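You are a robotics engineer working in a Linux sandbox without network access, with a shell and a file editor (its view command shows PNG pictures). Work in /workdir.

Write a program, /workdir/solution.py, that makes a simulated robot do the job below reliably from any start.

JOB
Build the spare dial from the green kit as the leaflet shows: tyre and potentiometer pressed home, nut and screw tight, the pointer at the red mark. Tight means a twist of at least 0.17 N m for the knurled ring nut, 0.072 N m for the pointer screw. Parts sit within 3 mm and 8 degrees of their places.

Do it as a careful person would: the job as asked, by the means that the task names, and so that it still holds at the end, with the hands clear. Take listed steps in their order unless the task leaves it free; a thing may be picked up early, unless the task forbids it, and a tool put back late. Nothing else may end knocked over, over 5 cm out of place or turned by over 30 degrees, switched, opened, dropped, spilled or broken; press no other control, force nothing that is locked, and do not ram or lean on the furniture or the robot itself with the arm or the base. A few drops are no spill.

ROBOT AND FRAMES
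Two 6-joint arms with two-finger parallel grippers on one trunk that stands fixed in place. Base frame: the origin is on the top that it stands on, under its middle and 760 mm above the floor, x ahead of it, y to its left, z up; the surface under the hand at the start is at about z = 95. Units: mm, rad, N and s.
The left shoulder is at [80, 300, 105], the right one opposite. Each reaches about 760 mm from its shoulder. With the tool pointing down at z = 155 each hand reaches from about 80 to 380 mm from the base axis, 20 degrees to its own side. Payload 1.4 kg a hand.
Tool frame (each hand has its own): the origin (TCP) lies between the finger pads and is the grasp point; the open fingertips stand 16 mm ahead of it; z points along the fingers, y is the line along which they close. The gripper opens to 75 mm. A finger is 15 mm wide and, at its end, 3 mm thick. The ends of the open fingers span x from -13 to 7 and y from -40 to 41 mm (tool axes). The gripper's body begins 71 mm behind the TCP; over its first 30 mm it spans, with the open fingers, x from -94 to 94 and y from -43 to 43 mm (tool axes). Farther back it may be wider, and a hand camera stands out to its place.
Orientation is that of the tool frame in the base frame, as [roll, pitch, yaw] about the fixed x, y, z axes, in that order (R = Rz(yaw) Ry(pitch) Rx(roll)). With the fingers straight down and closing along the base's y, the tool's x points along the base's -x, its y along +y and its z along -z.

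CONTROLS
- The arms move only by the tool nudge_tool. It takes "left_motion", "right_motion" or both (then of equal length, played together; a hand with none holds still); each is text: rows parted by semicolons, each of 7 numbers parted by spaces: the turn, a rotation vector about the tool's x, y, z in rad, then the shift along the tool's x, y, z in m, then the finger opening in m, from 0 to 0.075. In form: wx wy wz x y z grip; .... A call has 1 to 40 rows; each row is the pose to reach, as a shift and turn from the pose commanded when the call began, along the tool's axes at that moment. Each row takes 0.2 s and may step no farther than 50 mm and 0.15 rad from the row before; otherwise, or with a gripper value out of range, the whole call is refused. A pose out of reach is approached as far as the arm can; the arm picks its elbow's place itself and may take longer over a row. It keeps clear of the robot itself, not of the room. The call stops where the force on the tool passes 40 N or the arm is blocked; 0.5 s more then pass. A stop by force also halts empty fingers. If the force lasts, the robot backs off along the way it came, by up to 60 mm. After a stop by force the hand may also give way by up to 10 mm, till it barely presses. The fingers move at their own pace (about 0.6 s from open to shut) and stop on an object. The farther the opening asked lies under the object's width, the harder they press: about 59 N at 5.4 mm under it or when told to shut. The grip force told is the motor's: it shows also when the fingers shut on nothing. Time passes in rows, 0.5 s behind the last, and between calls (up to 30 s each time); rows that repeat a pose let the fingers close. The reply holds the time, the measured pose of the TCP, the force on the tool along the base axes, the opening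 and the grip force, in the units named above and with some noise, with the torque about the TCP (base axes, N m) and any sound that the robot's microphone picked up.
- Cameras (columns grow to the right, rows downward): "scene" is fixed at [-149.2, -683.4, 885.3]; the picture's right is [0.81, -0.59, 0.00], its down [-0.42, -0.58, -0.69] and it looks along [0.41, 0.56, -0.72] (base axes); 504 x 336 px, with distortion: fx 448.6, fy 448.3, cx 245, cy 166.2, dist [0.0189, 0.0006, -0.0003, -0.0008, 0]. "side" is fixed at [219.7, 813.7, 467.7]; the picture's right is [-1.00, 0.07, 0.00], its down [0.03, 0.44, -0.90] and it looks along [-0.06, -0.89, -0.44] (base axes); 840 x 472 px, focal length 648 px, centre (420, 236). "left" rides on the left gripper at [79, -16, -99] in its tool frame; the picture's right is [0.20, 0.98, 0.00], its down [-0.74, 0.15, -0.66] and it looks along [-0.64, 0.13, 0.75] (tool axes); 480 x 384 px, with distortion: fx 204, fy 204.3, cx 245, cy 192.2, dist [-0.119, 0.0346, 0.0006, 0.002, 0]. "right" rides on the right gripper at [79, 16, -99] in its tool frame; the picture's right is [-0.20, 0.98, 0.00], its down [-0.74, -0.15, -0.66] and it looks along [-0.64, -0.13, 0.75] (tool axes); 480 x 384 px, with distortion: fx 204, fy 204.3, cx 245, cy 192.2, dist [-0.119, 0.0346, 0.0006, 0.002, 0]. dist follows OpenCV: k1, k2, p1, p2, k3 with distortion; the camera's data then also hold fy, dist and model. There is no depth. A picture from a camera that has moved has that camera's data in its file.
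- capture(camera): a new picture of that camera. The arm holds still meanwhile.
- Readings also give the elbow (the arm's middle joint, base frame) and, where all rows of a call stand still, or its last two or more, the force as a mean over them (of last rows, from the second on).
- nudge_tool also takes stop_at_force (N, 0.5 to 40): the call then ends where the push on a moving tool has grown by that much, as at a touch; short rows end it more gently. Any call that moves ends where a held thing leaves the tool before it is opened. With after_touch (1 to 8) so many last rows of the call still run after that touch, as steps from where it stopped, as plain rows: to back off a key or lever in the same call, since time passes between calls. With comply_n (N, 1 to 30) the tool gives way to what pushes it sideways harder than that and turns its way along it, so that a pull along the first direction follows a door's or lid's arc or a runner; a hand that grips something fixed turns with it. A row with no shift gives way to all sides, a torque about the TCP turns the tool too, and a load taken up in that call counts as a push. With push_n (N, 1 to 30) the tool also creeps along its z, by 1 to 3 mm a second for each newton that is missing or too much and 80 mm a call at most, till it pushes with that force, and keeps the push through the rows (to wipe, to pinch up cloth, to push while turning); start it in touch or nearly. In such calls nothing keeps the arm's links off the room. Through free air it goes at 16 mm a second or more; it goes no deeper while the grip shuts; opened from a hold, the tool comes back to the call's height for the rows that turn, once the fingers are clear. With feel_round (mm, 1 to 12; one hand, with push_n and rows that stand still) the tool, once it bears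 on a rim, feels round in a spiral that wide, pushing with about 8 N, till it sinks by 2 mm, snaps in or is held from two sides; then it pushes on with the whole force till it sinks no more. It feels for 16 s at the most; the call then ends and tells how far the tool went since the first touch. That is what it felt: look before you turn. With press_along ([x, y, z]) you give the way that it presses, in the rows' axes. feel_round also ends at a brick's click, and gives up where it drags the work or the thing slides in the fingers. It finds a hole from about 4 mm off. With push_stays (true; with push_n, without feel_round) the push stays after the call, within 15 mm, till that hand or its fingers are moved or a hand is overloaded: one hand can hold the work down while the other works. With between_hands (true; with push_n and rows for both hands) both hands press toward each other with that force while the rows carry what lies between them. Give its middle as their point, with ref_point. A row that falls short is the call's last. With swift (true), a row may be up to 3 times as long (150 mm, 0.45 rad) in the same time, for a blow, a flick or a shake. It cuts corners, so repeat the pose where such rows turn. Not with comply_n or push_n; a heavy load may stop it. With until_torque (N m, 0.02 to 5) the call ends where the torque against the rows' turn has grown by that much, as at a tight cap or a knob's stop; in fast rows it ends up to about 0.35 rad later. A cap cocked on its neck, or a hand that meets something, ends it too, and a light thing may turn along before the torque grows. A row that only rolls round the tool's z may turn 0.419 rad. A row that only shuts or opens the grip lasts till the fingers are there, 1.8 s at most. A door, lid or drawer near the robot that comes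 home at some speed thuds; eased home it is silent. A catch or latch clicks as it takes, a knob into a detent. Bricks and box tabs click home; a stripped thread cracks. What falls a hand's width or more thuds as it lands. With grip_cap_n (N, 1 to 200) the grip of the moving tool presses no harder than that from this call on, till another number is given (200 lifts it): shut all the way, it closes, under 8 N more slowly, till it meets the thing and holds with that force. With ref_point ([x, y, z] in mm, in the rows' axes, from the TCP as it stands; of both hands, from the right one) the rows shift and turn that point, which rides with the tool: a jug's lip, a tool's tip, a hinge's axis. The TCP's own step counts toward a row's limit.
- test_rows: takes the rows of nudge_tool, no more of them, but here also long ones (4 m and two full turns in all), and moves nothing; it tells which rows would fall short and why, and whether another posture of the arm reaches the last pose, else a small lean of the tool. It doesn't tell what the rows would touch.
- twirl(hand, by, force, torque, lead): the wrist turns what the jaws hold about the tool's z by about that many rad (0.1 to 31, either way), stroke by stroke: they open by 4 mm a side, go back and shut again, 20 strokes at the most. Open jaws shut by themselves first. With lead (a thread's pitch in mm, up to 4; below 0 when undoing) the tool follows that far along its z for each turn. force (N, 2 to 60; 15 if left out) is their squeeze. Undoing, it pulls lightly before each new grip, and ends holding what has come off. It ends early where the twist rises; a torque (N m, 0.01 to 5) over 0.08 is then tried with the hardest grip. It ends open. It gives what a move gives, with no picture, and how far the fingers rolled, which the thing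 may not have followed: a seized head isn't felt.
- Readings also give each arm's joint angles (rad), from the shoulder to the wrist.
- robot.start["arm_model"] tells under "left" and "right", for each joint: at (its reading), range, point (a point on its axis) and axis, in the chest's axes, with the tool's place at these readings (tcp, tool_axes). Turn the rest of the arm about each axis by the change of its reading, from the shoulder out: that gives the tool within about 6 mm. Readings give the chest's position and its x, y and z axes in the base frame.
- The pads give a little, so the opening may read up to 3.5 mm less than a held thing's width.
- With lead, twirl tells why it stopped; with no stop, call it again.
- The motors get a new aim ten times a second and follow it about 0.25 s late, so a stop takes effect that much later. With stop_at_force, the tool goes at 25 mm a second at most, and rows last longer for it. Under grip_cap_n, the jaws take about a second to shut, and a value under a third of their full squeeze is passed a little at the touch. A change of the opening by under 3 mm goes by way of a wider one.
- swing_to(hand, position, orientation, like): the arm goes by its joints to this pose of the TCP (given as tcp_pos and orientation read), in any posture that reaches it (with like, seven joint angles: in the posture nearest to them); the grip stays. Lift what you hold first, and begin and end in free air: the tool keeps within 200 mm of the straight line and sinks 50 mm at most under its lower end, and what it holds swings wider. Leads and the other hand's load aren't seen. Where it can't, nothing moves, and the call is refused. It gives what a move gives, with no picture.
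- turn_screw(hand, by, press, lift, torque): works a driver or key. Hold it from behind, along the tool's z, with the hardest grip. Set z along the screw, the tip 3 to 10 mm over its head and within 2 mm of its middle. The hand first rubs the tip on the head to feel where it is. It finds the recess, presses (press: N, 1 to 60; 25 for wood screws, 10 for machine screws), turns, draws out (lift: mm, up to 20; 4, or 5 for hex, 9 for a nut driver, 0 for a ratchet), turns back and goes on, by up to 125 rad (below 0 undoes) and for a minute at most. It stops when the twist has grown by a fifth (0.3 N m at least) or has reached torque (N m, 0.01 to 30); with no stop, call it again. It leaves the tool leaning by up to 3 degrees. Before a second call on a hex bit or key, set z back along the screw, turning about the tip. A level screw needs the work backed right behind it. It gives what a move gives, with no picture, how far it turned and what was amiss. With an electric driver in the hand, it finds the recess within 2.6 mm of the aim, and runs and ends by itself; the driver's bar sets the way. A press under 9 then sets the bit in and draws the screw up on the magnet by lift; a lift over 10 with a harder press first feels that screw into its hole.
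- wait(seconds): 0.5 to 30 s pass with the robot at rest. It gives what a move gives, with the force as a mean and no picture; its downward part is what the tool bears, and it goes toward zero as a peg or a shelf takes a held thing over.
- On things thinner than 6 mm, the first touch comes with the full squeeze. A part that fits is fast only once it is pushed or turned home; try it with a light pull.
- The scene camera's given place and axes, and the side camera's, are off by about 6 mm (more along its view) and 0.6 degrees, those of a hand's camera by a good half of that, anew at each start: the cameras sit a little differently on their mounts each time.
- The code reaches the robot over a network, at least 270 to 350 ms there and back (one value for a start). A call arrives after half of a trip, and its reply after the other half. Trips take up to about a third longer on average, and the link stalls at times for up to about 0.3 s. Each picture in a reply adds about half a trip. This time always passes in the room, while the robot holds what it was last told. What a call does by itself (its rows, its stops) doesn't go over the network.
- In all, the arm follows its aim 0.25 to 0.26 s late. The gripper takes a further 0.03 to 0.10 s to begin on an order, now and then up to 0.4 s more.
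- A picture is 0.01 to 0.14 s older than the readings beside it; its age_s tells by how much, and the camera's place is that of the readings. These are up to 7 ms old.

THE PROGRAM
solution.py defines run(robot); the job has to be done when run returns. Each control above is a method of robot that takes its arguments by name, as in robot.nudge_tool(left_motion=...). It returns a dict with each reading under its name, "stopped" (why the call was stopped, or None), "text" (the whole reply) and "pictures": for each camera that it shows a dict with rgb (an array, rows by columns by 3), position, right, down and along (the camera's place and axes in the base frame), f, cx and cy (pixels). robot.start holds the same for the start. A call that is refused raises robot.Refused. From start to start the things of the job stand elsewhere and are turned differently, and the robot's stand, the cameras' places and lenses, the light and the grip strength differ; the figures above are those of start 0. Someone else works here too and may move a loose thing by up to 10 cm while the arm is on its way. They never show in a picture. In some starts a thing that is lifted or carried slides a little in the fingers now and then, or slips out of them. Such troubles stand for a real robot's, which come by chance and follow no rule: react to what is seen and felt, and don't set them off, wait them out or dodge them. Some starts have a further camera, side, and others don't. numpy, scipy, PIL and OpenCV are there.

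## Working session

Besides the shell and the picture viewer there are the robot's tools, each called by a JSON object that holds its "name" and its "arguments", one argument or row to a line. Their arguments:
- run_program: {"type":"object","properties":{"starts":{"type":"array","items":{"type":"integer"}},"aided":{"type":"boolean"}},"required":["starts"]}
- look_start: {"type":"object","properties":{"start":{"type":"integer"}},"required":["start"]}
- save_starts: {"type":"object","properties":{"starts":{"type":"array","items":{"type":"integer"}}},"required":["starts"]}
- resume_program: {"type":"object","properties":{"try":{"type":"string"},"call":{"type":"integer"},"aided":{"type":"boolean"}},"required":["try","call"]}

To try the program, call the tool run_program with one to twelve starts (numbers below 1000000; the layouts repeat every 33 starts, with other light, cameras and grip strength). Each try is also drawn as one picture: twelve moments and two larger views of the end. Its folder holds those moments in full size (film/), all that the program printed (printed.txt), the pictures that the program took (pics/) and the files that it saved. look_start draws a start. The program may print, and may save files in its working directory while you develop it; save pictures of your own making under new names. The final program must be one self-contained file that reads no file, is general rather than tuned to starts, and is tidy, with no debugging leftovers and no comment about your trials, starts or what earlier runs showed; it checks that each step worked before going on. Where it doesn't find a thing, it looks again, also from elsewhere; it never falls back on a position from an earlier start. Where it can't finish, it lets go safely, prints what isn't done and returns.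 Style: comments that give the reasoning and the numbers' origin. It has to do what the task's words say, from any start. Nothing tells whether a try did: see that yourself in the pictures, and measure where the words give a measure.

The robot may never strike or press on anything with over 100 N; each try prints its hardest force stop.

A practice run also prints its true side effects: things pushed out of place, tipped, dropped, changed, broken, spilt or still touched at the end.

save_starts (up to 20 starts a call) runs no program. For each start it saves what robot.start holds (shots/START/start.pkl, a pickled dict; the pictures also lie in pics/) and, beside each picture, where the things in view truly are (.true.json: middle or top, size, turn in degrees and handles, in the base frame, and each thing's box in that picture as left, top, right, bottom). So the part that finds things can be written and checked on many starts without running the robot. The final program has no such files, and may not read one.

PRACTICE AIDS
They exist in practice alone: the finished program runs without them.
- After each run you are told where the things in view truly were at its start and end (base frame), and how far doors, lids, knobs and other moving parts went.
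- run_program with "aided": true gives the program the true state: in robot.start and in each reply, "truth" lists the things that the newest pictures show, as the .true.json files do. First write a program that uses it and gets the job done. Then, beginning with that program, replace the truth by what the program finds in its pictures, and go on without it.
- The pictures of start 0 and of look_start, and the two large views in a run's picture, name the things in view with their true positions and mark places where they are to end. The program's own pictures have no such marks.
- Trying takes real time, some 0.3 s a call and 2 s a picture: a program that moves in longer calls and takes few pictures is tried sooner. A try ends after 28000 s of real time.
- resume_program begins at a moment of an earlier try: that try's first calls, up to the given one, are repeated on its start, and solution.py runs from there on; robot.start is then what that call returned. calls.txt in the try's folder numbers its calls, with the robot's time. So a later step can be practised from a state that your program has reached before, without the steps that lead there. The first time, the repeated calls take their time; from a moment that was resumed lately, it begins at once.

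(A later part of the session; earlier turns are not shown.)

View /workdir/v/a.png

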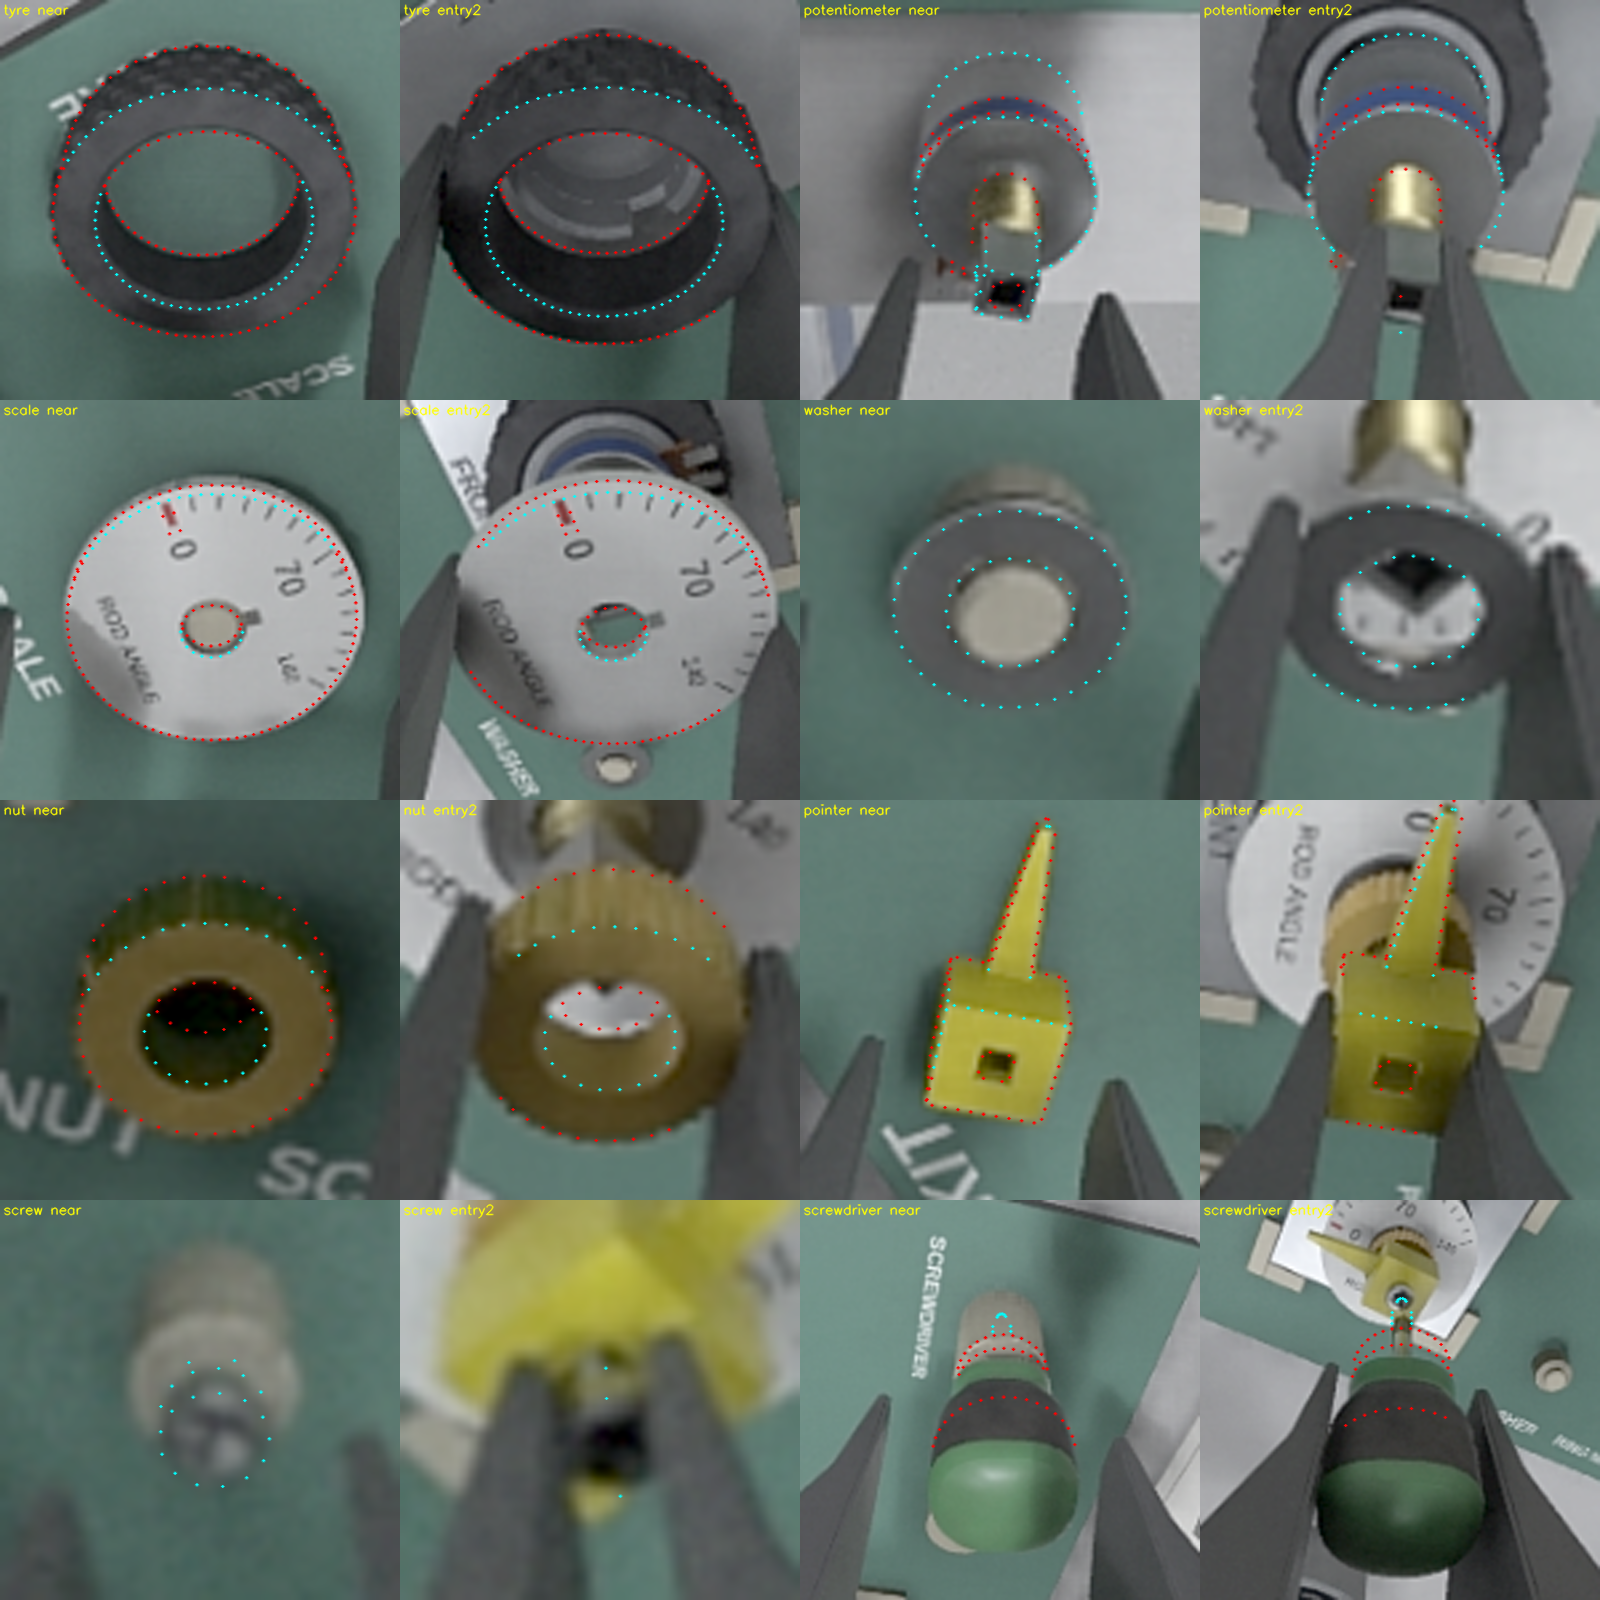

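```bash
cd /workdir; ls; ls src dev; wc -l src/* dev/*.py; cat src/a_core.py src/b_board.py
```

```text
__pycache__
dev
pics
runs
shots
solution.py
src
start0
v
dev:
Ts1.pkl
Ts2.pkl
armfit.py
armfit2.py
armfit3.py
atlas.npy
ba1.py
ba2.py
base0.py
cam0.py
dv.py
e1.py
e2.py
e3.py
e4.py
e5.py
edge0.py
fing.pkl
fing0.py
fing1.py
fixed.py
kin0.py
kp.py
labels.txt
mk.sh
mklabels.py
mont.py
rec.py
sim.py
t.py
views5.pkl

src:
a_core.py
b_board.py
c_arm.py
d_shapes.py
e_see.py
f_cell.py
g_plan.py
  200 src/a_core.py
  147 src/b_board.py
  277 src/c_arm.py
  128 src/d_shapes.py
   95 src/e_see.py
  149 src/f_cell.py
   56 src/g_plan.py
   37 dev/armfit.py
    9 dev/armfit2.py
   27 dev/armfit3.py
   61 dev/ba1.py
   40 dev/ba2.py
   46 dev/base0.py
   31 dev/cam0.py
   26 dev/dv.py
   32 dev/e1.py
   68 dev/e2.py
   38 dev/e3.py
   25 dev/e4.py
   61 dev/e5.py
   55 dev/edge0.py
   11 dev/fing0.py
   70 dev/fing1.py
   30 dev/fixed.py
   34 dev/kin0.py
   25 dev/kp.py
   27 dev/mklabels.py
   16 dev/mont.py
   42 dev/rec.py
   30 dev/sim.py
   12 dev/t.py
 1905 total
import cv2
import numpy as np
from scipy.spatial.transform import Rotation

DEG = np.pi / 180
EX, EY, EZ = np.eye(3)


class Trouble(Exception):
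    """A step that cannot be finished as things stand."""


# ---------------------------------------------------------------------------- geometry

def pose(p=(0, 0, 0), R=None):
    T = np.eye(4)
    T[:3, 3] = p
    if R is not None:
        T[:3, :3] = R
    return T


def inv(T):
    return pose(-T[:3, :3].T @ T[:3, 3], T[:3, :3].T)


def rot(v):
    return cv2.Rodrigues(np.asarray(v, float))[0]


def turn_of(R):
    return Rotation.from_matrix(R).as_rotvec()


def apply(T, P):
    return np.asarray(P, float) @ T[:3, :3].T + T[:3, 3]


def moved(T, x):
    """T shifted by x[:3] and turned about its own origin by x[3:], both in the outer frame."""
    return pose(T[:3, 3] + x[:3], rot(x[3:6]) @ T[:3, :3])


def shifted(T, d):
    return pose(T[:3, 3] + d, T[:3, :3])


def between(A, B):
    """The x for which moved(A, x) is B."""
    return np.r_[B[:3, 3] - A[:3, 3], turn_of(B[:3, :3] @ A[:3, :3].T)]


def upright(p, yaw=0.0):
    return pose(p, rot(EZ * yaw))


def pointing_down(p, yaw=0.0, pitch=0.0):
    """A tool pose. Its camera looks toward the heading yaw; pitch tips the fingers that way."""
    return pose(p, rot(EZ * yaw) @ rot(-EY * pitch) @ np.diag([-1.0, 1, -1]))


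def yaw_of(T):
    return np.arctan2(T[1, 0] - T[0, 1], T[0, 0] + T[1, 1])


def heading_of(tool):
    return np.arctan2(-tool[0, 1], tool[1, 1])


def tilt_of(T):
    return np.arccos(np.clip(T[2, 2], -1, 1))


def wrap(a, period=2 * np.pi):
    return (a + period / 2) % period - period / 2


def norm(v):
    return np.linalg.norm(v, axis=-1)


def spread(shift, turn):
    """A pose's covariance from its deviations in mm and in degrees."""
    return np.diag(np.r_[np.ones(3) * shift, np.ones(3) * turn * DEG] ** 2)


# ---------------------------------------------------------------------------- pictures

class View:
    """A picture with its lens. T is the camera's pose, at first as the robot tells it."""

    def __init__(self, picture):
        self.rgb = np.ascontiguousarray(picture['rgb'])
        self.img = cv2.GaussianBlur(self.rgb.astype(np.float32), (0, 0), 0.5)
        self.size = np.array(self.rgb.shape[1::-1])
        axes = np.array([picture['right'], picture['down'], picture['along']], float).T
        self.T = pose(picture['position'], Rotation.from_matrix(axes).as_matrix())
        self.f = np.array([picture['f'], picture.get('fy', picture['f'])], float)
        self.centre = np.array([picture['cx'], picture['cy']]) - 0.5
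        self.dist = np.array(picture.get('dist', np.zeros(5)), float)
        self.hidden = np.zeros(self.rgb.shape[:2], np.uint8)   # pixels that show the gripper

    def project(self, P, T=None):
        T = self.T if T is None else T
        X = (np.asarray(P, float) - T[:3, 3]) @ T[:3, :3]
        depth = np.maximum(X[..., 2], 0.4 * norm(X[..., :2]) + 1e-6)   # behind: far off the picture
        x, y = X[..., 0] / depth, X[..., 1] / depth
        k1, k2, p1, p2, k3 = self.dist
        r2 = x * x + y * y
        k = 1 + r2 * (k1 + r2 * (k2 + r2 * k3))
        u = x * k + 2 * p1 * x * y + p2 * (r2 + 2 * x * x)
        v = y * k + p1 * (r2 + 2 * y * y) + 2 * p2 * x * y
        return np.stack([u, v], -1) * self.f + self.centre

    def on_plane(self, uv, z):
        """Where the rays of these pixels meet the level plane at height z."""
        n = (np.asarray(uv, float) - self.centre) / self.f
        m = cv2.undistortPointsIter(n.reshape(-1, 1, 2), np.eye(3), self.dist, None, None,
                                    (cv2.TERM_CRITERIA_COUNT, 30, 0)).reshape(n.shape)
        ray = np.concatenate([m, np.ones(m.shape[:-1] + (1,))], -1) @ self.T[:3, :3].T
        return self.T[:3, 3] + ray * (z - self.T[2, 3]) / np.minimum(ray[..., 2:], -1e-6)

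    def shows(self, uv, margin=3):
        inside = ((uv >= margin) & (uv <= self.size - 1 - margin)).all(-1)
        at = np.clip(np.round(uv), 0, self.size - 1).astype(int)
        return inside & (self.hidden[at[..., 1], at[..., 0]] == 0)

    def colours(self, uv, img=None):
        img = self.img if img is None else img
        flat = np.asarray(uv, np.float32).reshape(len(uv), -1, 2)
        out = cv2.remap(img, flat[..., 0], flat[..., 1], cv2.INTER_LINEAR,
                        borderMode=cv2.BORDER_REPLICATE)
        return out.reshape(np.shape(uv)[:-1] + img.shape[2:])


def greenness(c):
    """0.15 to 0.3 on the board in any light, about 0 on everything that touches it."""
    return (c[..., 1] - c[..., 0]) / (c[..., 1] + c[..., 0] + 10)


def across(view, P, D, T=None):
    """The pixels of edge points P with tangents D, and their normals (to the right as seen)."""
    uv = view.project(P, T)
    t = view.project(P + 0.2 * D, T) - uv
    t /= norm(t)[:, None] + 1e-9
    return uv, np.stack([-t[:, 1], t[:, 0]], 1)


def find_edges(view, uv, n, reach, test=None):
    """Each pixel's offset along n to the best step of colour within reach, and that step's strength.

    test(before, behind) may rule steps out by the colours on their two sides."""
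    s = np.arange(-reach - 2, reach + 2.01, 0.25)
    side = np.array([-1.0, 0, 1])[:, None] * np.stack([-n[:, 1], n[:, 0]], 1)[:, None, None]
    profile = view.colours(uv[:, None, None] + s[:, None, None] * n[:, None, None] + side).mean(2)
    step = norm(profile[:, 11:-5] - profile[:, 5:-11])             # over 1.5 px, the lens's blur
    before, behind, s = profile[:, :-16], profile[:, 16:], s[8:-8]
    strength = step / (norm(before + behind) / 2 + 25)
    good = strength > 0.035                                        # the grain gives up to 0.03
    good[:, [0, -1]] = False
    good[:, 1:-1] &= (step[:, 1:-1] >= step[:, :-2]) & (step[:, 1:-1] > step[:, 2:])
    if test is not None:
        good &= test(before, behind)
    score = good * np.minimum(strength, 0.2) * np.exp(-0.5 * (s / (0.7 * reach)) ** 2)
    i, k = np.arange(len(uv)), np.clip(score.argmax(1), 1, len(s) - 2)
    a, b, c = step[i, k - 1], step[i, k], step[i, k + 1]
    offset = s[k] + 0.25 * np.clip(0.5 * (a - c) / np.minimum(a - 2 * b + c, -1e-6), -1, 1)
    return offset, strength[i, k] * good[i, k]


def fit_pose(prior, cov, measure, reaches, start=None):
    """The pose that agrees best with a prior and with marks found in pictures.

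    measure(T, reach) gives a function of the pose that tells each mark's error in px, and the
    marks' deviations. Returns the pose, the information from the marks alone and their errors."""
    T = prior if start is None else start
    stiffness = np.linalg.inv(cov)
    probes = np.diag([0.05, 0.05, 0.05, 5e-4, 5e-4, 5e-4])
    for reach in reaches:
        errors, sigma = measure(T, reach)
        for _ in range(4):
            e = errors(T)
            J = np.stack([(errors(moved(T, d)) - e) / d.sum() for d in probes], 1)
            weight = 1 / (1 + (e / max(0.4, reach / 5)) ** 2) / (sigma * max(1, reach / 3)) ** 2
            info = J.T @ (J * weight[:, None])
            T = moved(T, np.linalg.solve(info + stiffness,
                                         stiffness @ between(T, prior) - J.T @ (weight * e)))
    return T, info, errors(T)


def line(a, b, step=2.5, trim=1.0):
    """Points and tangents along a straight edge, without its very ends."""
    a, b = np.array(a, float), np.array(b, float)
    length = norm(b - a)
    along = np.linspace(trim, length - trim, max(2, int((length - 2 * trim) / step) + 1))
    return a + along[:, None] * (b - a) / length, np.tile((b - a) / length, (len(along), 1))


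def joined(pieces):
    return [np.concatenate(column) for column in zip(*pieces)]


# ---------------------------------------------------------------------------- the kit's board
# Everything is planned in the kit's frame: origin on the bench under the hub, x toward the
# leaflet, y to the left. The measures come from fitting edges in many hand-camera pictures.

BOARD = (-85.0, 125.0, -250.0, 250.0)    # x from, x to, y from, y to
BOARD_TOP = 12.0
NEST = (48.5, 53.5, 25.5, 8.0, 17.0)     # its four corners: outer x, outer y, length, width, top
# The printed words: text, middle x, middle y, type size (mm to the em).
WORDS = [('DIAL', 114.0, 15.5, 17.4), ('KIT', 114.0, -22.0, 17.4), ('SCALE', 22.0, 119.0, 9.6),
         ('SCREWDRIVER', 39.5, 209.5, 7.0), ('POINTER', 27.0, -125.5, 9.8),
         ('POTENTIOMETER', -69.5, 201.0, 7.7), ('TYRE', -69.5, 119.0, 9.6),
         ('WASHER', -70.0, -100.0, 9.6), ('RING NUT', -70.0, -158.0, 9.6),
         ('SCREW', -69.5, -212.0, 9.6)]
# The print is a bold grotesque; these are its letters' widths in thousandths of an em.
LETTER_WIDTH = dict(E=667, G=778, I=278, L=611, M=833, O=778, P=667, S=667, T=611, V=667, W=944,
                    Y=667, **{' ': 278})


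def word_points(text, x, y, size):
    """Points that cover the ink of a printed word, drawn with OpenCV's stroke font."""
    scale, strips = 0.03, []                       # px to a thousandth of an em
    for letter in text:
        width = LETTER_WIDTH.get(letter, 722)
        left = 5 if letter in 'ATVWY' else 45 if letter in 'CGOS' else 70
        right = 70 if letter in 'HIMNU' else 45 if letter in 'CDEGOPS' else 10
        strip = np.zeros((round(716 * scale), round(width * scale)), np.uint8)
        if letter != ' ':
            ink = cv2.putText(np.zeros((160, 160), np.uint8), letter, (25, 130), 0, 4, 255, 19)
            u, v, w, h = cv2.boundingRect(ink)
            a, b = round(left * scale), round((width - right) * scale)
            strip[:, a:b] = cv2.resize(ink[v:v + h, u:u + w], (b - a, len(strip)),
                                       interpolation=cv2.INTER_AREA)
        strips.append(strip)
    ink = np.hstack(strips)
    at = (np.argwhere(ink > 127) + 0.5 - np.array(ink.shape) / 2) * size / 1000 / scale
    return np.c_[x - at[:, 0], y - at[:, 1], np.full(len(at), BOARD_TOP)]


WORD_POINTS = [word_points(*word) for word in WORDS]


def find_word(view, points, T, reach):
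    """How far the word is, in px, from where the camera pose T shows it; None if it isn't seen."""
    uv = view.project(points, T)
    if not view.shows(uv, reach + 4).all() or np.linalg.eigvalsh(np.cov(uv.T))[0] < 0.8:
        return None
    low = np.floor(uv.min(0)).astype(int) - 3
    size = np.ceil(uv.max(0)).astype(int) + 4 - low
    fine = np.zeros(size[::-1] * 4, np.float32)
    at = ((uv - low + 0.5) * 4).astype(int)
    np.add.at(fine, (at[:, 1], at[:, 0]), 1)
    ink = cv2.resize(cv2.GaussianBlur(fine, (0, 0), 3.4), tuple(size), interpolation=cv2.INTER_AREA)
    outline = cv2.fillConvexPoly(np.zeros(size[::-1], np.uint8),
                                 cv2.convexHull(np.round(uv - low).astype(np.int32)), 1)
    outline = cv2.dilate(outline, np.ones((5, 5), np.uint8))
    (u0, v0), (u1, v1) = low - reach, low + size + reach
    if min(u0, v0) < 0 or u1 > view.size[0] or v1 > view.size[1]:
        return None
    window = np.log(view.img[v0:v1, u0:u1, 0] + 20)    # red parts white from green best
    match = np.nan_to_num(cv2.matchTemplate(window, ink, cv2.TM_CCOEFF_NORMED, mask=outline),
                          posinf=0, neginf=0)
    v, u = np.unravel_index(match.argmax(), match.shape)
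    if match[v, u] < 0.65 or min(u, v) == 0 or max(u, v) == 2 * reach:
        return None
    m = match[v - 1:v + 2, u - 1:u + 2].astype(float)
    mixed = (m[0, 0] + m[2, 2] - m[0, 2] - m[2, 0]) / 4
    curve = np.array([[m[1, 0] - 2 * m[1, 1] + m[1, 2], mixed],
                      [mixed, m[0, 1] - 2 * m[1, 1] + m[2, 1]]]) - 1e-4 * np.eye(2)
    peak = -np.linalg.solve(curve, np.array([m[1, 2] - m[1, 0], m[2, 1] - m[0, 1]]) / 2)
    return np.array([u, v]) - reach + np.clip(peak, -1, 1)


def board_edges(eye):
    """Where the green ends, seen from eye: the board's rim and the nest. Green lies on the left."""
    x0, x1, y0, y1 = BOARD
    corners = [(x, y, BOARD_TOP) for x, y in ((x0, y0), (x1, y0), (x1, y1), (x0, y1))]
    pieces = [line(a, b, 6, 3) for a, b in zip(corners, corners[1:] + corners[:1])]
    X, Y, length, width, top = NEST
    for sx, sy in ((1, 1), (1, -1), (-1, 1), (-1, -1)):
        path = np.array([(X - length, Y - width), (X - length, Y), (X, Y), (X, Y - length),
                         (X - width, Y - length)])[::sx * sy] * (sx, sy)
        for a, b in zip(path, path[1:]):
            faces_eye = (a[1] - b[1]) * (eye[0] - a[0]) + (b[0] - a[0]) * (eye[1] - a[1]) > 0
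            z = BOARD_TOP if faces_eye else top
            pieces.append(line((*a, z), (*b, z), 2.2, 2.5))
    return joined(pieces)


def board_marks(view, T, reach):
    """The board's edges and words as found in the picture: point, pixel, normal and deviation."""
    P, D = board_edges(T[:3, 3])
    uv, n = across(view, P, D, T)
    seen = view.shows(uv)
    marks = [(np.zeros((0, 3)), np.zeros((0, 2)), np.zeros((0, 2)), np.zeros(0))]
    if seen.any():
        P, uv, n = P[seen], uv[seen], n[seen]
        offset, strength = find_edges(view, uv, n, reach,
                                      lambda a, b: greenness(a) - greenness(b) > 0.06)
        # Edges are found to 0.15 px, but neighbours err alike, so each counts for less.
        marks.append([a[strength > 0] for a in
                      (P, uv + offset[:, None] * n, n, np.full(len(P), 0.7))])
    for points in WORD_POINTS:
        offset = find_word(view, points, T, int(reach) + 1)
        if offset is not None:
            middle = np.tile(points.mean(0), (2, 1))
            marks.append((middle, view.project(middle, T) + offset, np.eye(2), np.full(2, 0.2)))
    return joined(marks)


def fit_board(view, T, cov, reaches, start=None):
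    """The camera's pose in the kit's frame, its information, and how many marks agree with it."""
    def measure(T, reach):
        P, uv, n, sigma = board_marks(view, T, reach)
        return lambda T: ((view.project(P, T) - uv) * n).sum(1), sigma

    T, info, errors = fit_pose(T, cov, measure, reaches, start)
    return T, info, int((np.abs(errors) < 0.7).sum())


def find_board(views, within=900):
    """The kit's frame in the views' frame, from the green that they show, or None."""
    cell = 3.0
    xs = ys = np.arange(-within - 270, within + 270, cell)
    grid = np.stack(np.broadcast_arrays(xs[:, None], ys, BOARD_TOP), -1)
    evidence = np.zeros(grid.shape[:2], np.float32)
    for view in views:
        uv = view.project(grid)
        c, seen = view.colours(uv), view.shows(uv)
        if seen.any():
            c = c / np.median(c[seen], 0) * 100         # most of the bench is grey
            green = (greenness(c) > 0.1) & (c[..., 1] > c[..., 2])
            evidence += seen * np.where(green, 1, -0.25)    # an arm may hide the green
    best = (0, None)
    r = np.arange(-100, 101) * cell
    for yaw in np.arange(-60, 61, 2) * DEG:
        x = r[:, None] * np.cos(yaw) + r * np.sin(yaw)
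        y = r * np.cos(yaw) - r[:, None] * np.sin(yaw)
        outside = np.max([BOARD[0] - x, x - BOARD[1], BOARD[2] - y, y - BOARD[3]], 0)
        nest = (np.abs(x) < NEST[0] - 8) & (np.abs(y) < NEST[1] - 8)
        shape = np.where(nest, -2, np.where(outside < 0, 1, -2.0 * (outside < 25)))
        score = cv2.filter2D(evidence, -1, shape.astype(np.float32), borderType=cv2.BORDER_CONSTANT)
        i, j = np.unravel_index(score.argmax(), score.shape)
        if score[i, j] > max(best[0], 1000):            # a tenth of the board, seen once
            best = (score[i, j], upright((xs[i], ys[j], 0), yaw))
    return best[1]
```

```bash
cd /workdir; cat src/c_arm.py src/d_shapes.py
```

```text
# ---------------------------------------------------------------------------- the arms

JOINTS = [0, 1, 3, 4, 5, 6]     # the readings list a seventh joint, which does not move
OPEN = 75.0
WRIST = (-44.0, 0.0, -165.0)    # where the last two axes meet, in the tool's frame


# A finger's corners in the tool's frame, y counted outward from half the opening; fitted to its
# outline at several openings. The pad is a blade, 15 mm wide at the tip, that widens toward -x.
FINGER = np.array([(7.26, -0.42, 15.46), (7.09, 2.77, 15.46), (7.03, 7.52, -10.9),
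                   (6.95, 23.93, -50.0), (8.49, 2.91, -45.0), (-7.26, -0.05, 14.91),
                   (-45.61, 1.79, -30.0), (8.0, 27.0, -62.0), (8.0, 0.0, -62.0), (-80.0, 0.0, -70.0)])


def finger(sign, width):
    return (FINGER + (0, width / 2, 0)) * (1, sign, 1)


def finger_edges(width, eye):
    """The fingers' outlines as seen from eye, with the finger on the left of each piece."""
    pieces = []
    for sign in (-1, 1):
        corners, facing = finger(sign, width), width / 2 - sign * eye[1]
        rims = [(6, 5), (5, 0)] if facing > 8 else [(4, 0)] if facing < -5 else []
        for a, b in [(1, 2), (2, 3)] + rims:
            pieces.append(line(*corners[[a, b][::-sign]], 3, 3))
    return joined(pieces)


def hide(view, points, T=None, margin=2):
    """Marks the pixels that a convex thing with these corners covers."""
    hull = cv2.convexHull(np.round(view.project(points, T)).astype(np.int32))
    cv2.fillConvexPoly(view.hidden, hull, 1)
    cv2.polylines(view.hidden, [hull], True, 1, 2 * margin + 1)


class Chain:
    """An arm's kinematics in the base frame, as the robot tells them."""

    def __init__(self, start, side):
        model = start['arm_model'][side]
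        chest = pose(start['chest position'], np.array(start['chest axes']).T)
        self.zero = np.array(model['at'])[JOINTS]
        self.limits = np.array(model['range'])[JOINTS]
        self.points = apply(chest, np.array(model['point'])[JOINTS])
        axes = np.array(model['axis'])[JOINTS] @ chest[:3, :3].T
        self.axes = axes / norm(axes)[:, None]
        axes = Rotation.from_matrix(np.array(model['tool_axes']).T).as_matrix()
        self.tool = chest @ pose(model['tcp'], axes)

    def forward(self, q):
        """The tool's pose, and a point on each joint's axis and that axis."""
        R, p, points, axes = np.eye(3), np.zeros(3), np.empty((6, 3)), np.empty((6, 3))
        for i, angle in enumerate(q - self.zero):
            points[i], axes[i] = R @ self.points[i] + p, R @ self.axes[i]
            R = R @ rot(self.axes[i] * angle)
            p = points[i] - R @ self.points[i]
        return pose(p, R) @ self.tool, points, axes

    def inverse(self, T, q):
        """The joint angles for the tool pose T that lie next to q, or None."""
        q = np.array(q, float)
        scale = np.array([1, 1, 1, 200, 200, 200.0])     # weighs a rad like the wrist's length
        for _ in range(25):
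            at, points, axes = self.forward(q)
            error = between(at, T) * scale
            if norm(error) < 0.02:
                return q
            J = np.hstack([np.cross(axes, at[:3, 3] - points), axes]).T * scale[:, None]
            step = np.linalg.solve(J.T @ J + 4 * np.eye(6), J.T @ error)
            q += step * min(1, 0.5 / np.abs(step).max())
        return None

    def guess(self, T):
        """Joint angles with the elbow up, and the waist and roll about right for the pose T."""
        x, y, _ = apply(T, WRIST) - self.points[0]
        bearing = np.arctan2(y, x)
        roll = wrap(bearing - heading_of(T)) * np.sign(self.axes[5] @ self.tool[:3, 2])
        return np.array([bearing * np.sign(self.axes[0, 2]), 0.5, 1.6, 1.2, np.pi / 2, roll])

    def leeway(self, q):
        return np.minimum(q - self.limits[:, 0], self.limits[:, 1] - q).min()


class Hand:
    """One arm. It learns from every picture of the board where its tool truly is.

    A Kalman filter holds what parts the readings from the truth: the kit's place as this arm
    meets it, each joint's offset, the sag of the three joints that carry weight, the camera's
    seat, and a remainder (play in the joints) that fades as the arm moves on."""

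    BASE, OFFSET, SAG, SEAT, REST = (slice(0, 6), slice(6, 12), slice(12, 15), slice(15, 21),
                                     slice(21, 27))
    REST_SPREAD = spread(1.0, 0.2)

    def __init__(self, robot, side, kit):
        self.robot, self.side = robot, side
        self.chain = Chain(robot.start, side)
        self.base = inv(kit)
        self.state = np.zeros(27)
        self.cov = np.diag(np.r_[[25, 25, 10], np.array([0.4, 0.4, 3]) * DEG,
                                 np.array([1.5, 2, 2, 3, 2.5, 2]) * DEG,
                                 np.array([0.5, 0.5, 1]) * DEG,
                                 np.full(3, 3.5), np.full(3, 0.35 * DEG), np.ones(6)] ** 2)
        self.cov[self.REST, self.REST] = self.REST_SPREAD
        self.q, self.held, self.seatings = None, None, 0
        self.note(robot.start)
        self.aim = self.read
        self.opening = self.width
        self.lens = inv(self.read) @ View(robot.start['pictures'][side]).T

    # -- where the hand is

    def note(self, reply):
        """Takes in a reply's readings."""
        get = lambda name: reply[f'{self.side}_{name}']
        self.reply, self.width, self.force = reply, get('width'), np.array(get('force'))
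        self.read = pose(get('tcp_pos'), Rotation.from_euler('xyz', get('orientation')).as_matrix())
        coarse = np.array(get('joint angles'))[JOINTS]
        q = self.chain.inverse(self.read, coarse)
        q = coarse if q is None else q
        if self.q is not None:
            kept = np.exp(-np.abs(q - self.q).sum() / 0.8)
            self.state[self.REST] *= kept
            self.cov[self.REST] *= kept
            self.cov[:, self.REST] *= kept
            self.cov[self.REST, self.REST] += (1 - kept ** 2) * self.REST_SPREAD
        self.q = q

    def true_pose(self, q, state=None):
        """The tool's pose in the kit's frame when the joints read q."""
        x = self.state if state is None else state
        T, points, axes = self.chain.forward(q)
        # The weight's lever about the shoulder, elbow and wrist, less its usual size.
        lever = np.cross(T[:3, 3] - 90 * T[:3, 2] - 40 * T[:3, 0] - points[1:4], -EZ)
        load = ((lever * axes[1:4]).sum(1) - (300, 250, 0)) / 150
        q = q + x[self.OFFSET] + np.r_[0, x[self.SAG] * load, 0, 0]
        T = moved(np.eye(4), x[self.BASE]) @ self.base @ self.chain.forward(q)[0]
        return moved(T, x[self.REST])

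    def camera_seat(self, state=None):
        return moved(self.lens, (self.state if state is None else state)[self.SEAT])

    @property
    def tool(self):
        return self.true_pose(self.q)

    def reading_for(self, T, q=None):
        """The joint readings near q at which the tool truly has the pose T; None if out of reach."""
        q = self.chain.guess(inv(self.base) @ T) if q is None else q
        for _ in range(5):
            error = inv(self.true_pose(q)) @ T
            if norm(error[:3, 3]) < 0.05 and norm(turn_of(error[:3, :3])) < 3e-4:
                break
            q = self.chain.inverse(self.chain.forward(q)[0] @ error, q)
            if q is None:
                return None
        return q if self.chain.leeway(q) > 0 else None

    def expect(self, model):
        """A pose that model(state) gives, its slopes by the state, and its covariance."""
        T = model(self.state)
        slopes = np.stack([between(T, model(self.state + d)) for d in np.eye(27) * 1e-4], 1) * 1e4
        return T, slopes, slopes @ self.cov @ slopes.T

    def learn(self, model, found, info):
        """Updates the state with a pose that was fitted under the prior from expect(model)."""
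        T, slopes, cov = self.expect(model)
        gain = self.cov @ slopes.T @ np.linalg.inv(cov)
        for _ in range(3):
            self.state = self.state + gain @ between(model(self.state), found)
        left = np.linalg.inv(np.linalg.inv(cov) + info)
        self.cov = self.cov - gain @ (cov - left) @ gain.T
        self.cov = (self.cov + self.cov.T) / 2

    def camera(self, state):
        return self.true_pose(self.q, state) @ self.camera_seat(state)

    def find_fingers(self, view):
        """Learns the camera's seat from the outlines of the fingers, which must be empty."""
        T, _, cov = self.expect(self.camera_seat)
        P, D = finger_edges(self.width, self.lens[:3, 3])

        def measure(T, reach):
            uv, n = across(view, P, D, T)
            offset, strength = find_edges(view, uv, n, reach, lambda a, b: (
                (greenness(b) - greenness(a) > 0.06) | (b.sum(-1) > 1.4 * a.sum(-1))))
            k, uv = strength > 0, uv + offset[:, None] * n
            return lambda T: ((view.project(P[k], T) - uv[k]) * n[k]).sum(1), np.full(k.sum(), 0.5)

        unsure = np.trace(cov[:3, :3]) > 2 ** 2
        found, info, errors = fit_pose(T, cov, measure, (16, 10, 6, 3, 2) if unsure else (3, 2))
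        if (np.abs(errors) < 0.5).sum() > 0.6 * len(P):
            self.learn(self.camera_seat, found, info)
            self.seatings += 1

    def hide_gripper(self, view):
        seat, margin = self.camera_seat(), 2 if self.seatings else 12
        for sign in (-1, 1):
            corners = finger(sign, self.width)
            hide(view, corners[[0, 1, 2, 4, 5, 6]], seat, margin)
            hide(view, corners[[2, 3, 4, 6, 7, 8, 9]], seat, margin)
        hide(view, [(x, y, z) for x in (-94, -5) for y in (-62, 62) for z in (-62, -130)], seat, margin)

    def locate(self, view):
        """Finds the camera's pose from the board in its picture; tells whether that worked."""
        T, _, cov = self.expect(self.camera)
        found, count = None, 0
        if np.trace(cov[:3, :3]) < 8 ** 2:
            found, info, count = fit_board(view, T, cov, (6, 3, 2))
        if count < 60:
            # Far from sure: begin also where the green as a whole puts the board.
            view.T = T
            kit = find_board([view], 150)
            for start in [T] + ([] if kit is None else [inv(kit) @ T]):
                wide = fit_board(view, T, cov, (22, 15, 10, 6, 3, 2), start)
                if wide[2] > count + 10:
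                    found, info, count = wide
        error = np.zeros(6) if found is None else between(T, found)
        view.located = count >= 40 and error @ np.linalg.solve(cov, error) < 100
        if view.located:
            self.learn(self.camera, found, info)
        view.T, view.tool = self.camera(self.state), self.tool
        return view.located

    def look(self):
        view = View(self.robot.capture(camera=self.side)['pictures'][self.side])
        if self.seatings < 4 and self.held is None and self.width > 30:
            self.find_fingers(view)
        self.hide_gripper(view)
        self.locate(view)
        return view

    # -- moving

    def send(self, aims, openings=None, **options):
        """Plays poses given in the readings' terms, a row each. Tells whether the call was stopped."""
        openings = [self.opening] * len(aims) if openings is None else openings
        rows = []
        for T, opening in zip(aims, openings):
            step = inv(self.aim) @ T
            numbers = np.r_[turn_of(step[:3, :3]), step[:3, 3] / 1000, np.clip(opening, 0, OPEN) / 1000]
            rows.append(' '.join(f'{v:.6f}' for v in numbers))
        reply = self.robot.nudge_tool(**{f'{self.side}_motion': '; '.join(rows)}, **options)
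        self.note(reply)
        self.aim, self.opening = aims[-1], openings[-1]
        if reply['stopped'] or 'out of reach' in reply['text'] or 'push_n' in options:
            self.aim = self.read        # the robot has changed its command to about this
        return bool(reply['stopped'])

    def trim(self):
        """Takes most of the lag after a free move as lasting; the rest is the friction's chance."""
        self.aim = moved(self.aim, 0.6 * between(self.aim, self.read))

    def go(self, T, speed=30.0, **options):
        """Straight to the true pose T, by speed mm a row. Tells whether the call was stopped."""
        q = self.reading_for(T, self.q)
        if q is None:
            raise Trouble(f'the {self.side} hand cannot reach a place')
        way = between(self.aim, self.chain.forward(q)[0])
        count = min(40, int(max(norm(way[:3]) / speed, norm(way[3:]) / 0.13)) + 1)
        stopped = self.send([moved(self.aim, way * k / count) for k in range(1, count + 1)], **options)
        self.trim()
        return stopped

    def settle(self, T, within=0.8, tries=4, point=(0, 0, 14)):
        """Goes to T until the given point of the tool is within so many mm of its place."""
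        for _ in range(tries):
            error = apply(self.tool, point) - apply(T, point)
            if norm(error * (1, 1, 0.7)) < within and norm(between(self.tool, T)[3:]) < DEG:
                break
            self.go(T, speed=12)

    def grip(self, opening, **options):
        self.send([self.aim], [opening], **options)


# ---------------------------------------------------------------------------- shapes

class Solid:
    """An upright prism. marked names its edges that show: b(ottom rim), t(op rim), s(ides)."""

    def __init__(self, z0, z1, colour, marked):
        self.z0, self.z1, self.colour, self.marked = z0, z1, colour, marked
        self.rims = [z for z, key in ((z0, 'b'), (z1, 't')) if key in marked]

    def stretch(self, eye, rays):
        """From and to which multiples of the rays they run between the solid's two heights."""
        t = (np.array([[self.z0], [self.z1]]) - eye[2]) / (rays[:, 2] + 1e-12)
        return t.min(0), t.max(0)


class Round(Solid):
    """A cylinder, or a ring where bore is given."""

    def __init__(self, radius, z0, z1, colour=None, marked='bts', bore=0.0, at=(0, 0)):
        super().__init__(z0, z1, colour, marked)
        self.radius, self.bore, self.at = radius, bore, np.array(at, float)
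        angles = np.arange(12) * np.pi / 6
        self.outline = self.at + radius * np.c_[np.cos(angles), np.sin(angles)]

    def sideways(self, xy):
        r = norm(xy - self.at)
        return np.maximum(r - self.radius, self.bore - r) if self.bore else r - self.radius

    def entry(self, eye, rays):
        """The multiple of each ray at which it first meets the solid; infinite for a miss."""
        o, d = eye[:2] - self.at, rays[:, :2]
        a, b = (d * d).sum(1) + 1e-12, d @ o

        def within(radius):
            root = b * b - a * (o @ o - radius ** 2)
            half = np.where(root > 0, np.sqrt(np.abs(root)), -np.inf)
            return (-b - half) / a, (-b + half) / a

        (t0, t1), (r0, r1), (b0, b1) = self.stretch(eye, rays), within(self.radius), within(self.bore)
        t = np.maximum(t0, r0)
        t = np.where((t > b0) & (t < b1), b1, t)
        return np.where(t < np.minimum(t1, r1), t, np.inf)

    def edges(self, eye, step):
        pieces = []
        for radius in (self.radius, self.bore)[:1 + (self.bore > 0)]:
            angles = np.linspace(0, 2 * np.pi, max(12, int(6 * radius / step)), endpoint=False)
            out = np.c_[np.cos(angles), np.sin(angles), 0 * angles]
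            pieces += [((*self.at, z) + radius * out, np.cross(EZ, out)) for z in self.rims]
        x, y = eye[:2] - self.at
        if 's' in self.marked and self.z1 - self.z0 > 3 and np.hypot(x, y) > 1.5 * self.radius:
            for a in np.arctan2(y, x) + np.array([-1, 1]) * np.arccos(self.radius / np.hypot(x, y)):
                p = self.at + self.radius * np.array([np.cos(a), np.sin(a)])
                pieces.append(line((*p, self.z0), (*p, self.z1), 1.5 * step))
        return pieces


class Block(Solid):
    """A prism over a convex outline, given anticlockwise."""

    def __init__(self, outline, z0, z1, colour=None, marked='bts'):
        super().__init__(z0, z1, colour, marked)
        self.outline = np.array(outline, float)
        sides = np.roll(self.outline, -1, 0) - self.outline
        self.normals = np.c_[sides[:, 1], -sides[:, 0]] / norm(sides)[:, None]
        self.levels = (self.outline * self.normals).sum(1)

    def sideways(self, xy):
        return (xy @ self.normals.T - self.levels).max(-1)

    def entry(self, eye, rays):
        rate = rays[:, :2] @ self.normals.T + 1e-12
        t, (t0, t1) = (self.levels - self.normals @ eye[:2]) / rate, self.stretch(eye, rays)
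        t0 = np.maximum(t0, np.where(rate < 0, t, -np.inf).max(1))
        return np.where(t0 < np.minimum(t1, np.where(rate > 0, t, np.inf).min(1)), t0, np.inf)

    def edges(self, eye, step):
        pieces = [line((*a, z), (*b, z), step) for z in self.rims
                  for a, b in zip(self.outline, np.roll(self.outline, -1, 0)) if norm(a - b) > 2.2]
        if 's' in self.marked and self.z1 - self.z0 > 4:
            pieces += [line((*p, self.z0), (*p, self.z1), 1.5 * step) for p in self.outline]
        return pieces


def box(x0, x1, y0, y1, *rest):
    return Block([(x0, y0), (x1, y0), (x1, y1), (x0, y1)], *rest)


def square(half, *rest):
    return box(-half, half, -half, half, *rest)


def distance(solids, P):
    """How far the points P lie outside the nearest of these solids; below 0 inside."""
    nearest = np.full(P.shape[:-1], 1e3)
    for solid in solids:
        a = solid.sideways(P[..., :2])
        b = np.maximum(solid.z0 - P[..., 2], P[..., 2] - solid.z1)
        outside = np.hypot(np.maximum(a, 0), np.maximum(b, 0))
        nearest = np.minimum(nearest, outside + np.minimum(np.maximum(a, b), 0))
    return nearest


# The parts, measured by fitting these shapes to hand-camera pictures. Each frame has its origin
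# under the part's axis and lies like the kit's once the part is mounted: keys toward +x, red mark
# and pointer toward +y. Holes that only show as dark patches are drawn as such.
SHAPES = {
    'foot': [box(-40, 40, -45, 45, -6, 0, None, 't'), Round(20, 0, 18, None, 't', 16.3)],
    'tyre': [Round(28.2, 0, 18, 'dark', 'bts', 20.3)],
    'potentiometer': [Round(15.8, 0, 22, None, 'b'), Round(15.8, 22, 28, 'blue', 'bt'),
                      Round(15.8, 28, 30, None, 't'), Round(5.5, 30, 45, 'yellow', 'bs'),
                      square(4, 45, 59, None, 'ts'), square(2.3, 58.9, 59.02, 'dark', 't'),
                      box(12, 21.5, -9.5, 9.5, 20.5, 22, 'red', 't')],
    'scale': [Round(28, 0, 4, 'white', 'bt', 6), box(-1, 1, 21, 26.5, 3.9, 4.02, 'red', 't')],
    'washer': [Round(11.5, 0, 2, None, 't', 6.3)],
    'nut': [Round(12, 0, 9, 'yellow', 'bts', 5.8)],
    'pointer': [square(9.5, 0, 15, 'yellow'), square(2.5, 14.9, 15.02, 'dark', 't'),
                Block([(-3.5, 9), (3.5, 9), (1.2, 34.5), (-1.2, 34.5)], 0, 3, 'yellow')],
    'screw': [Round(2, 0, 10, None, 's'), Round(4.5, 10, 14, None, 'bt')],
    'screwdriver': [Round(1.5, 0, 6, None, 'b'), Round(3, 6, 40, None, 's'),
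                    Round(13, 40, 48, 'green', 'bt'), Round(13, 48, 62, 'dark', ''),
                    Round(16.8, 62, 78, 'dark', ''), Round(16.8, 78, 92, 'green', 'b'),
                    Round(11, 92, 98, 'green', '')],
}
HULLS = {name: np.array([(*p, z) for s in solids for z in (s.z0, s.z1) for p in s.outline])
         for name, solids in SHAPES.items()}
```

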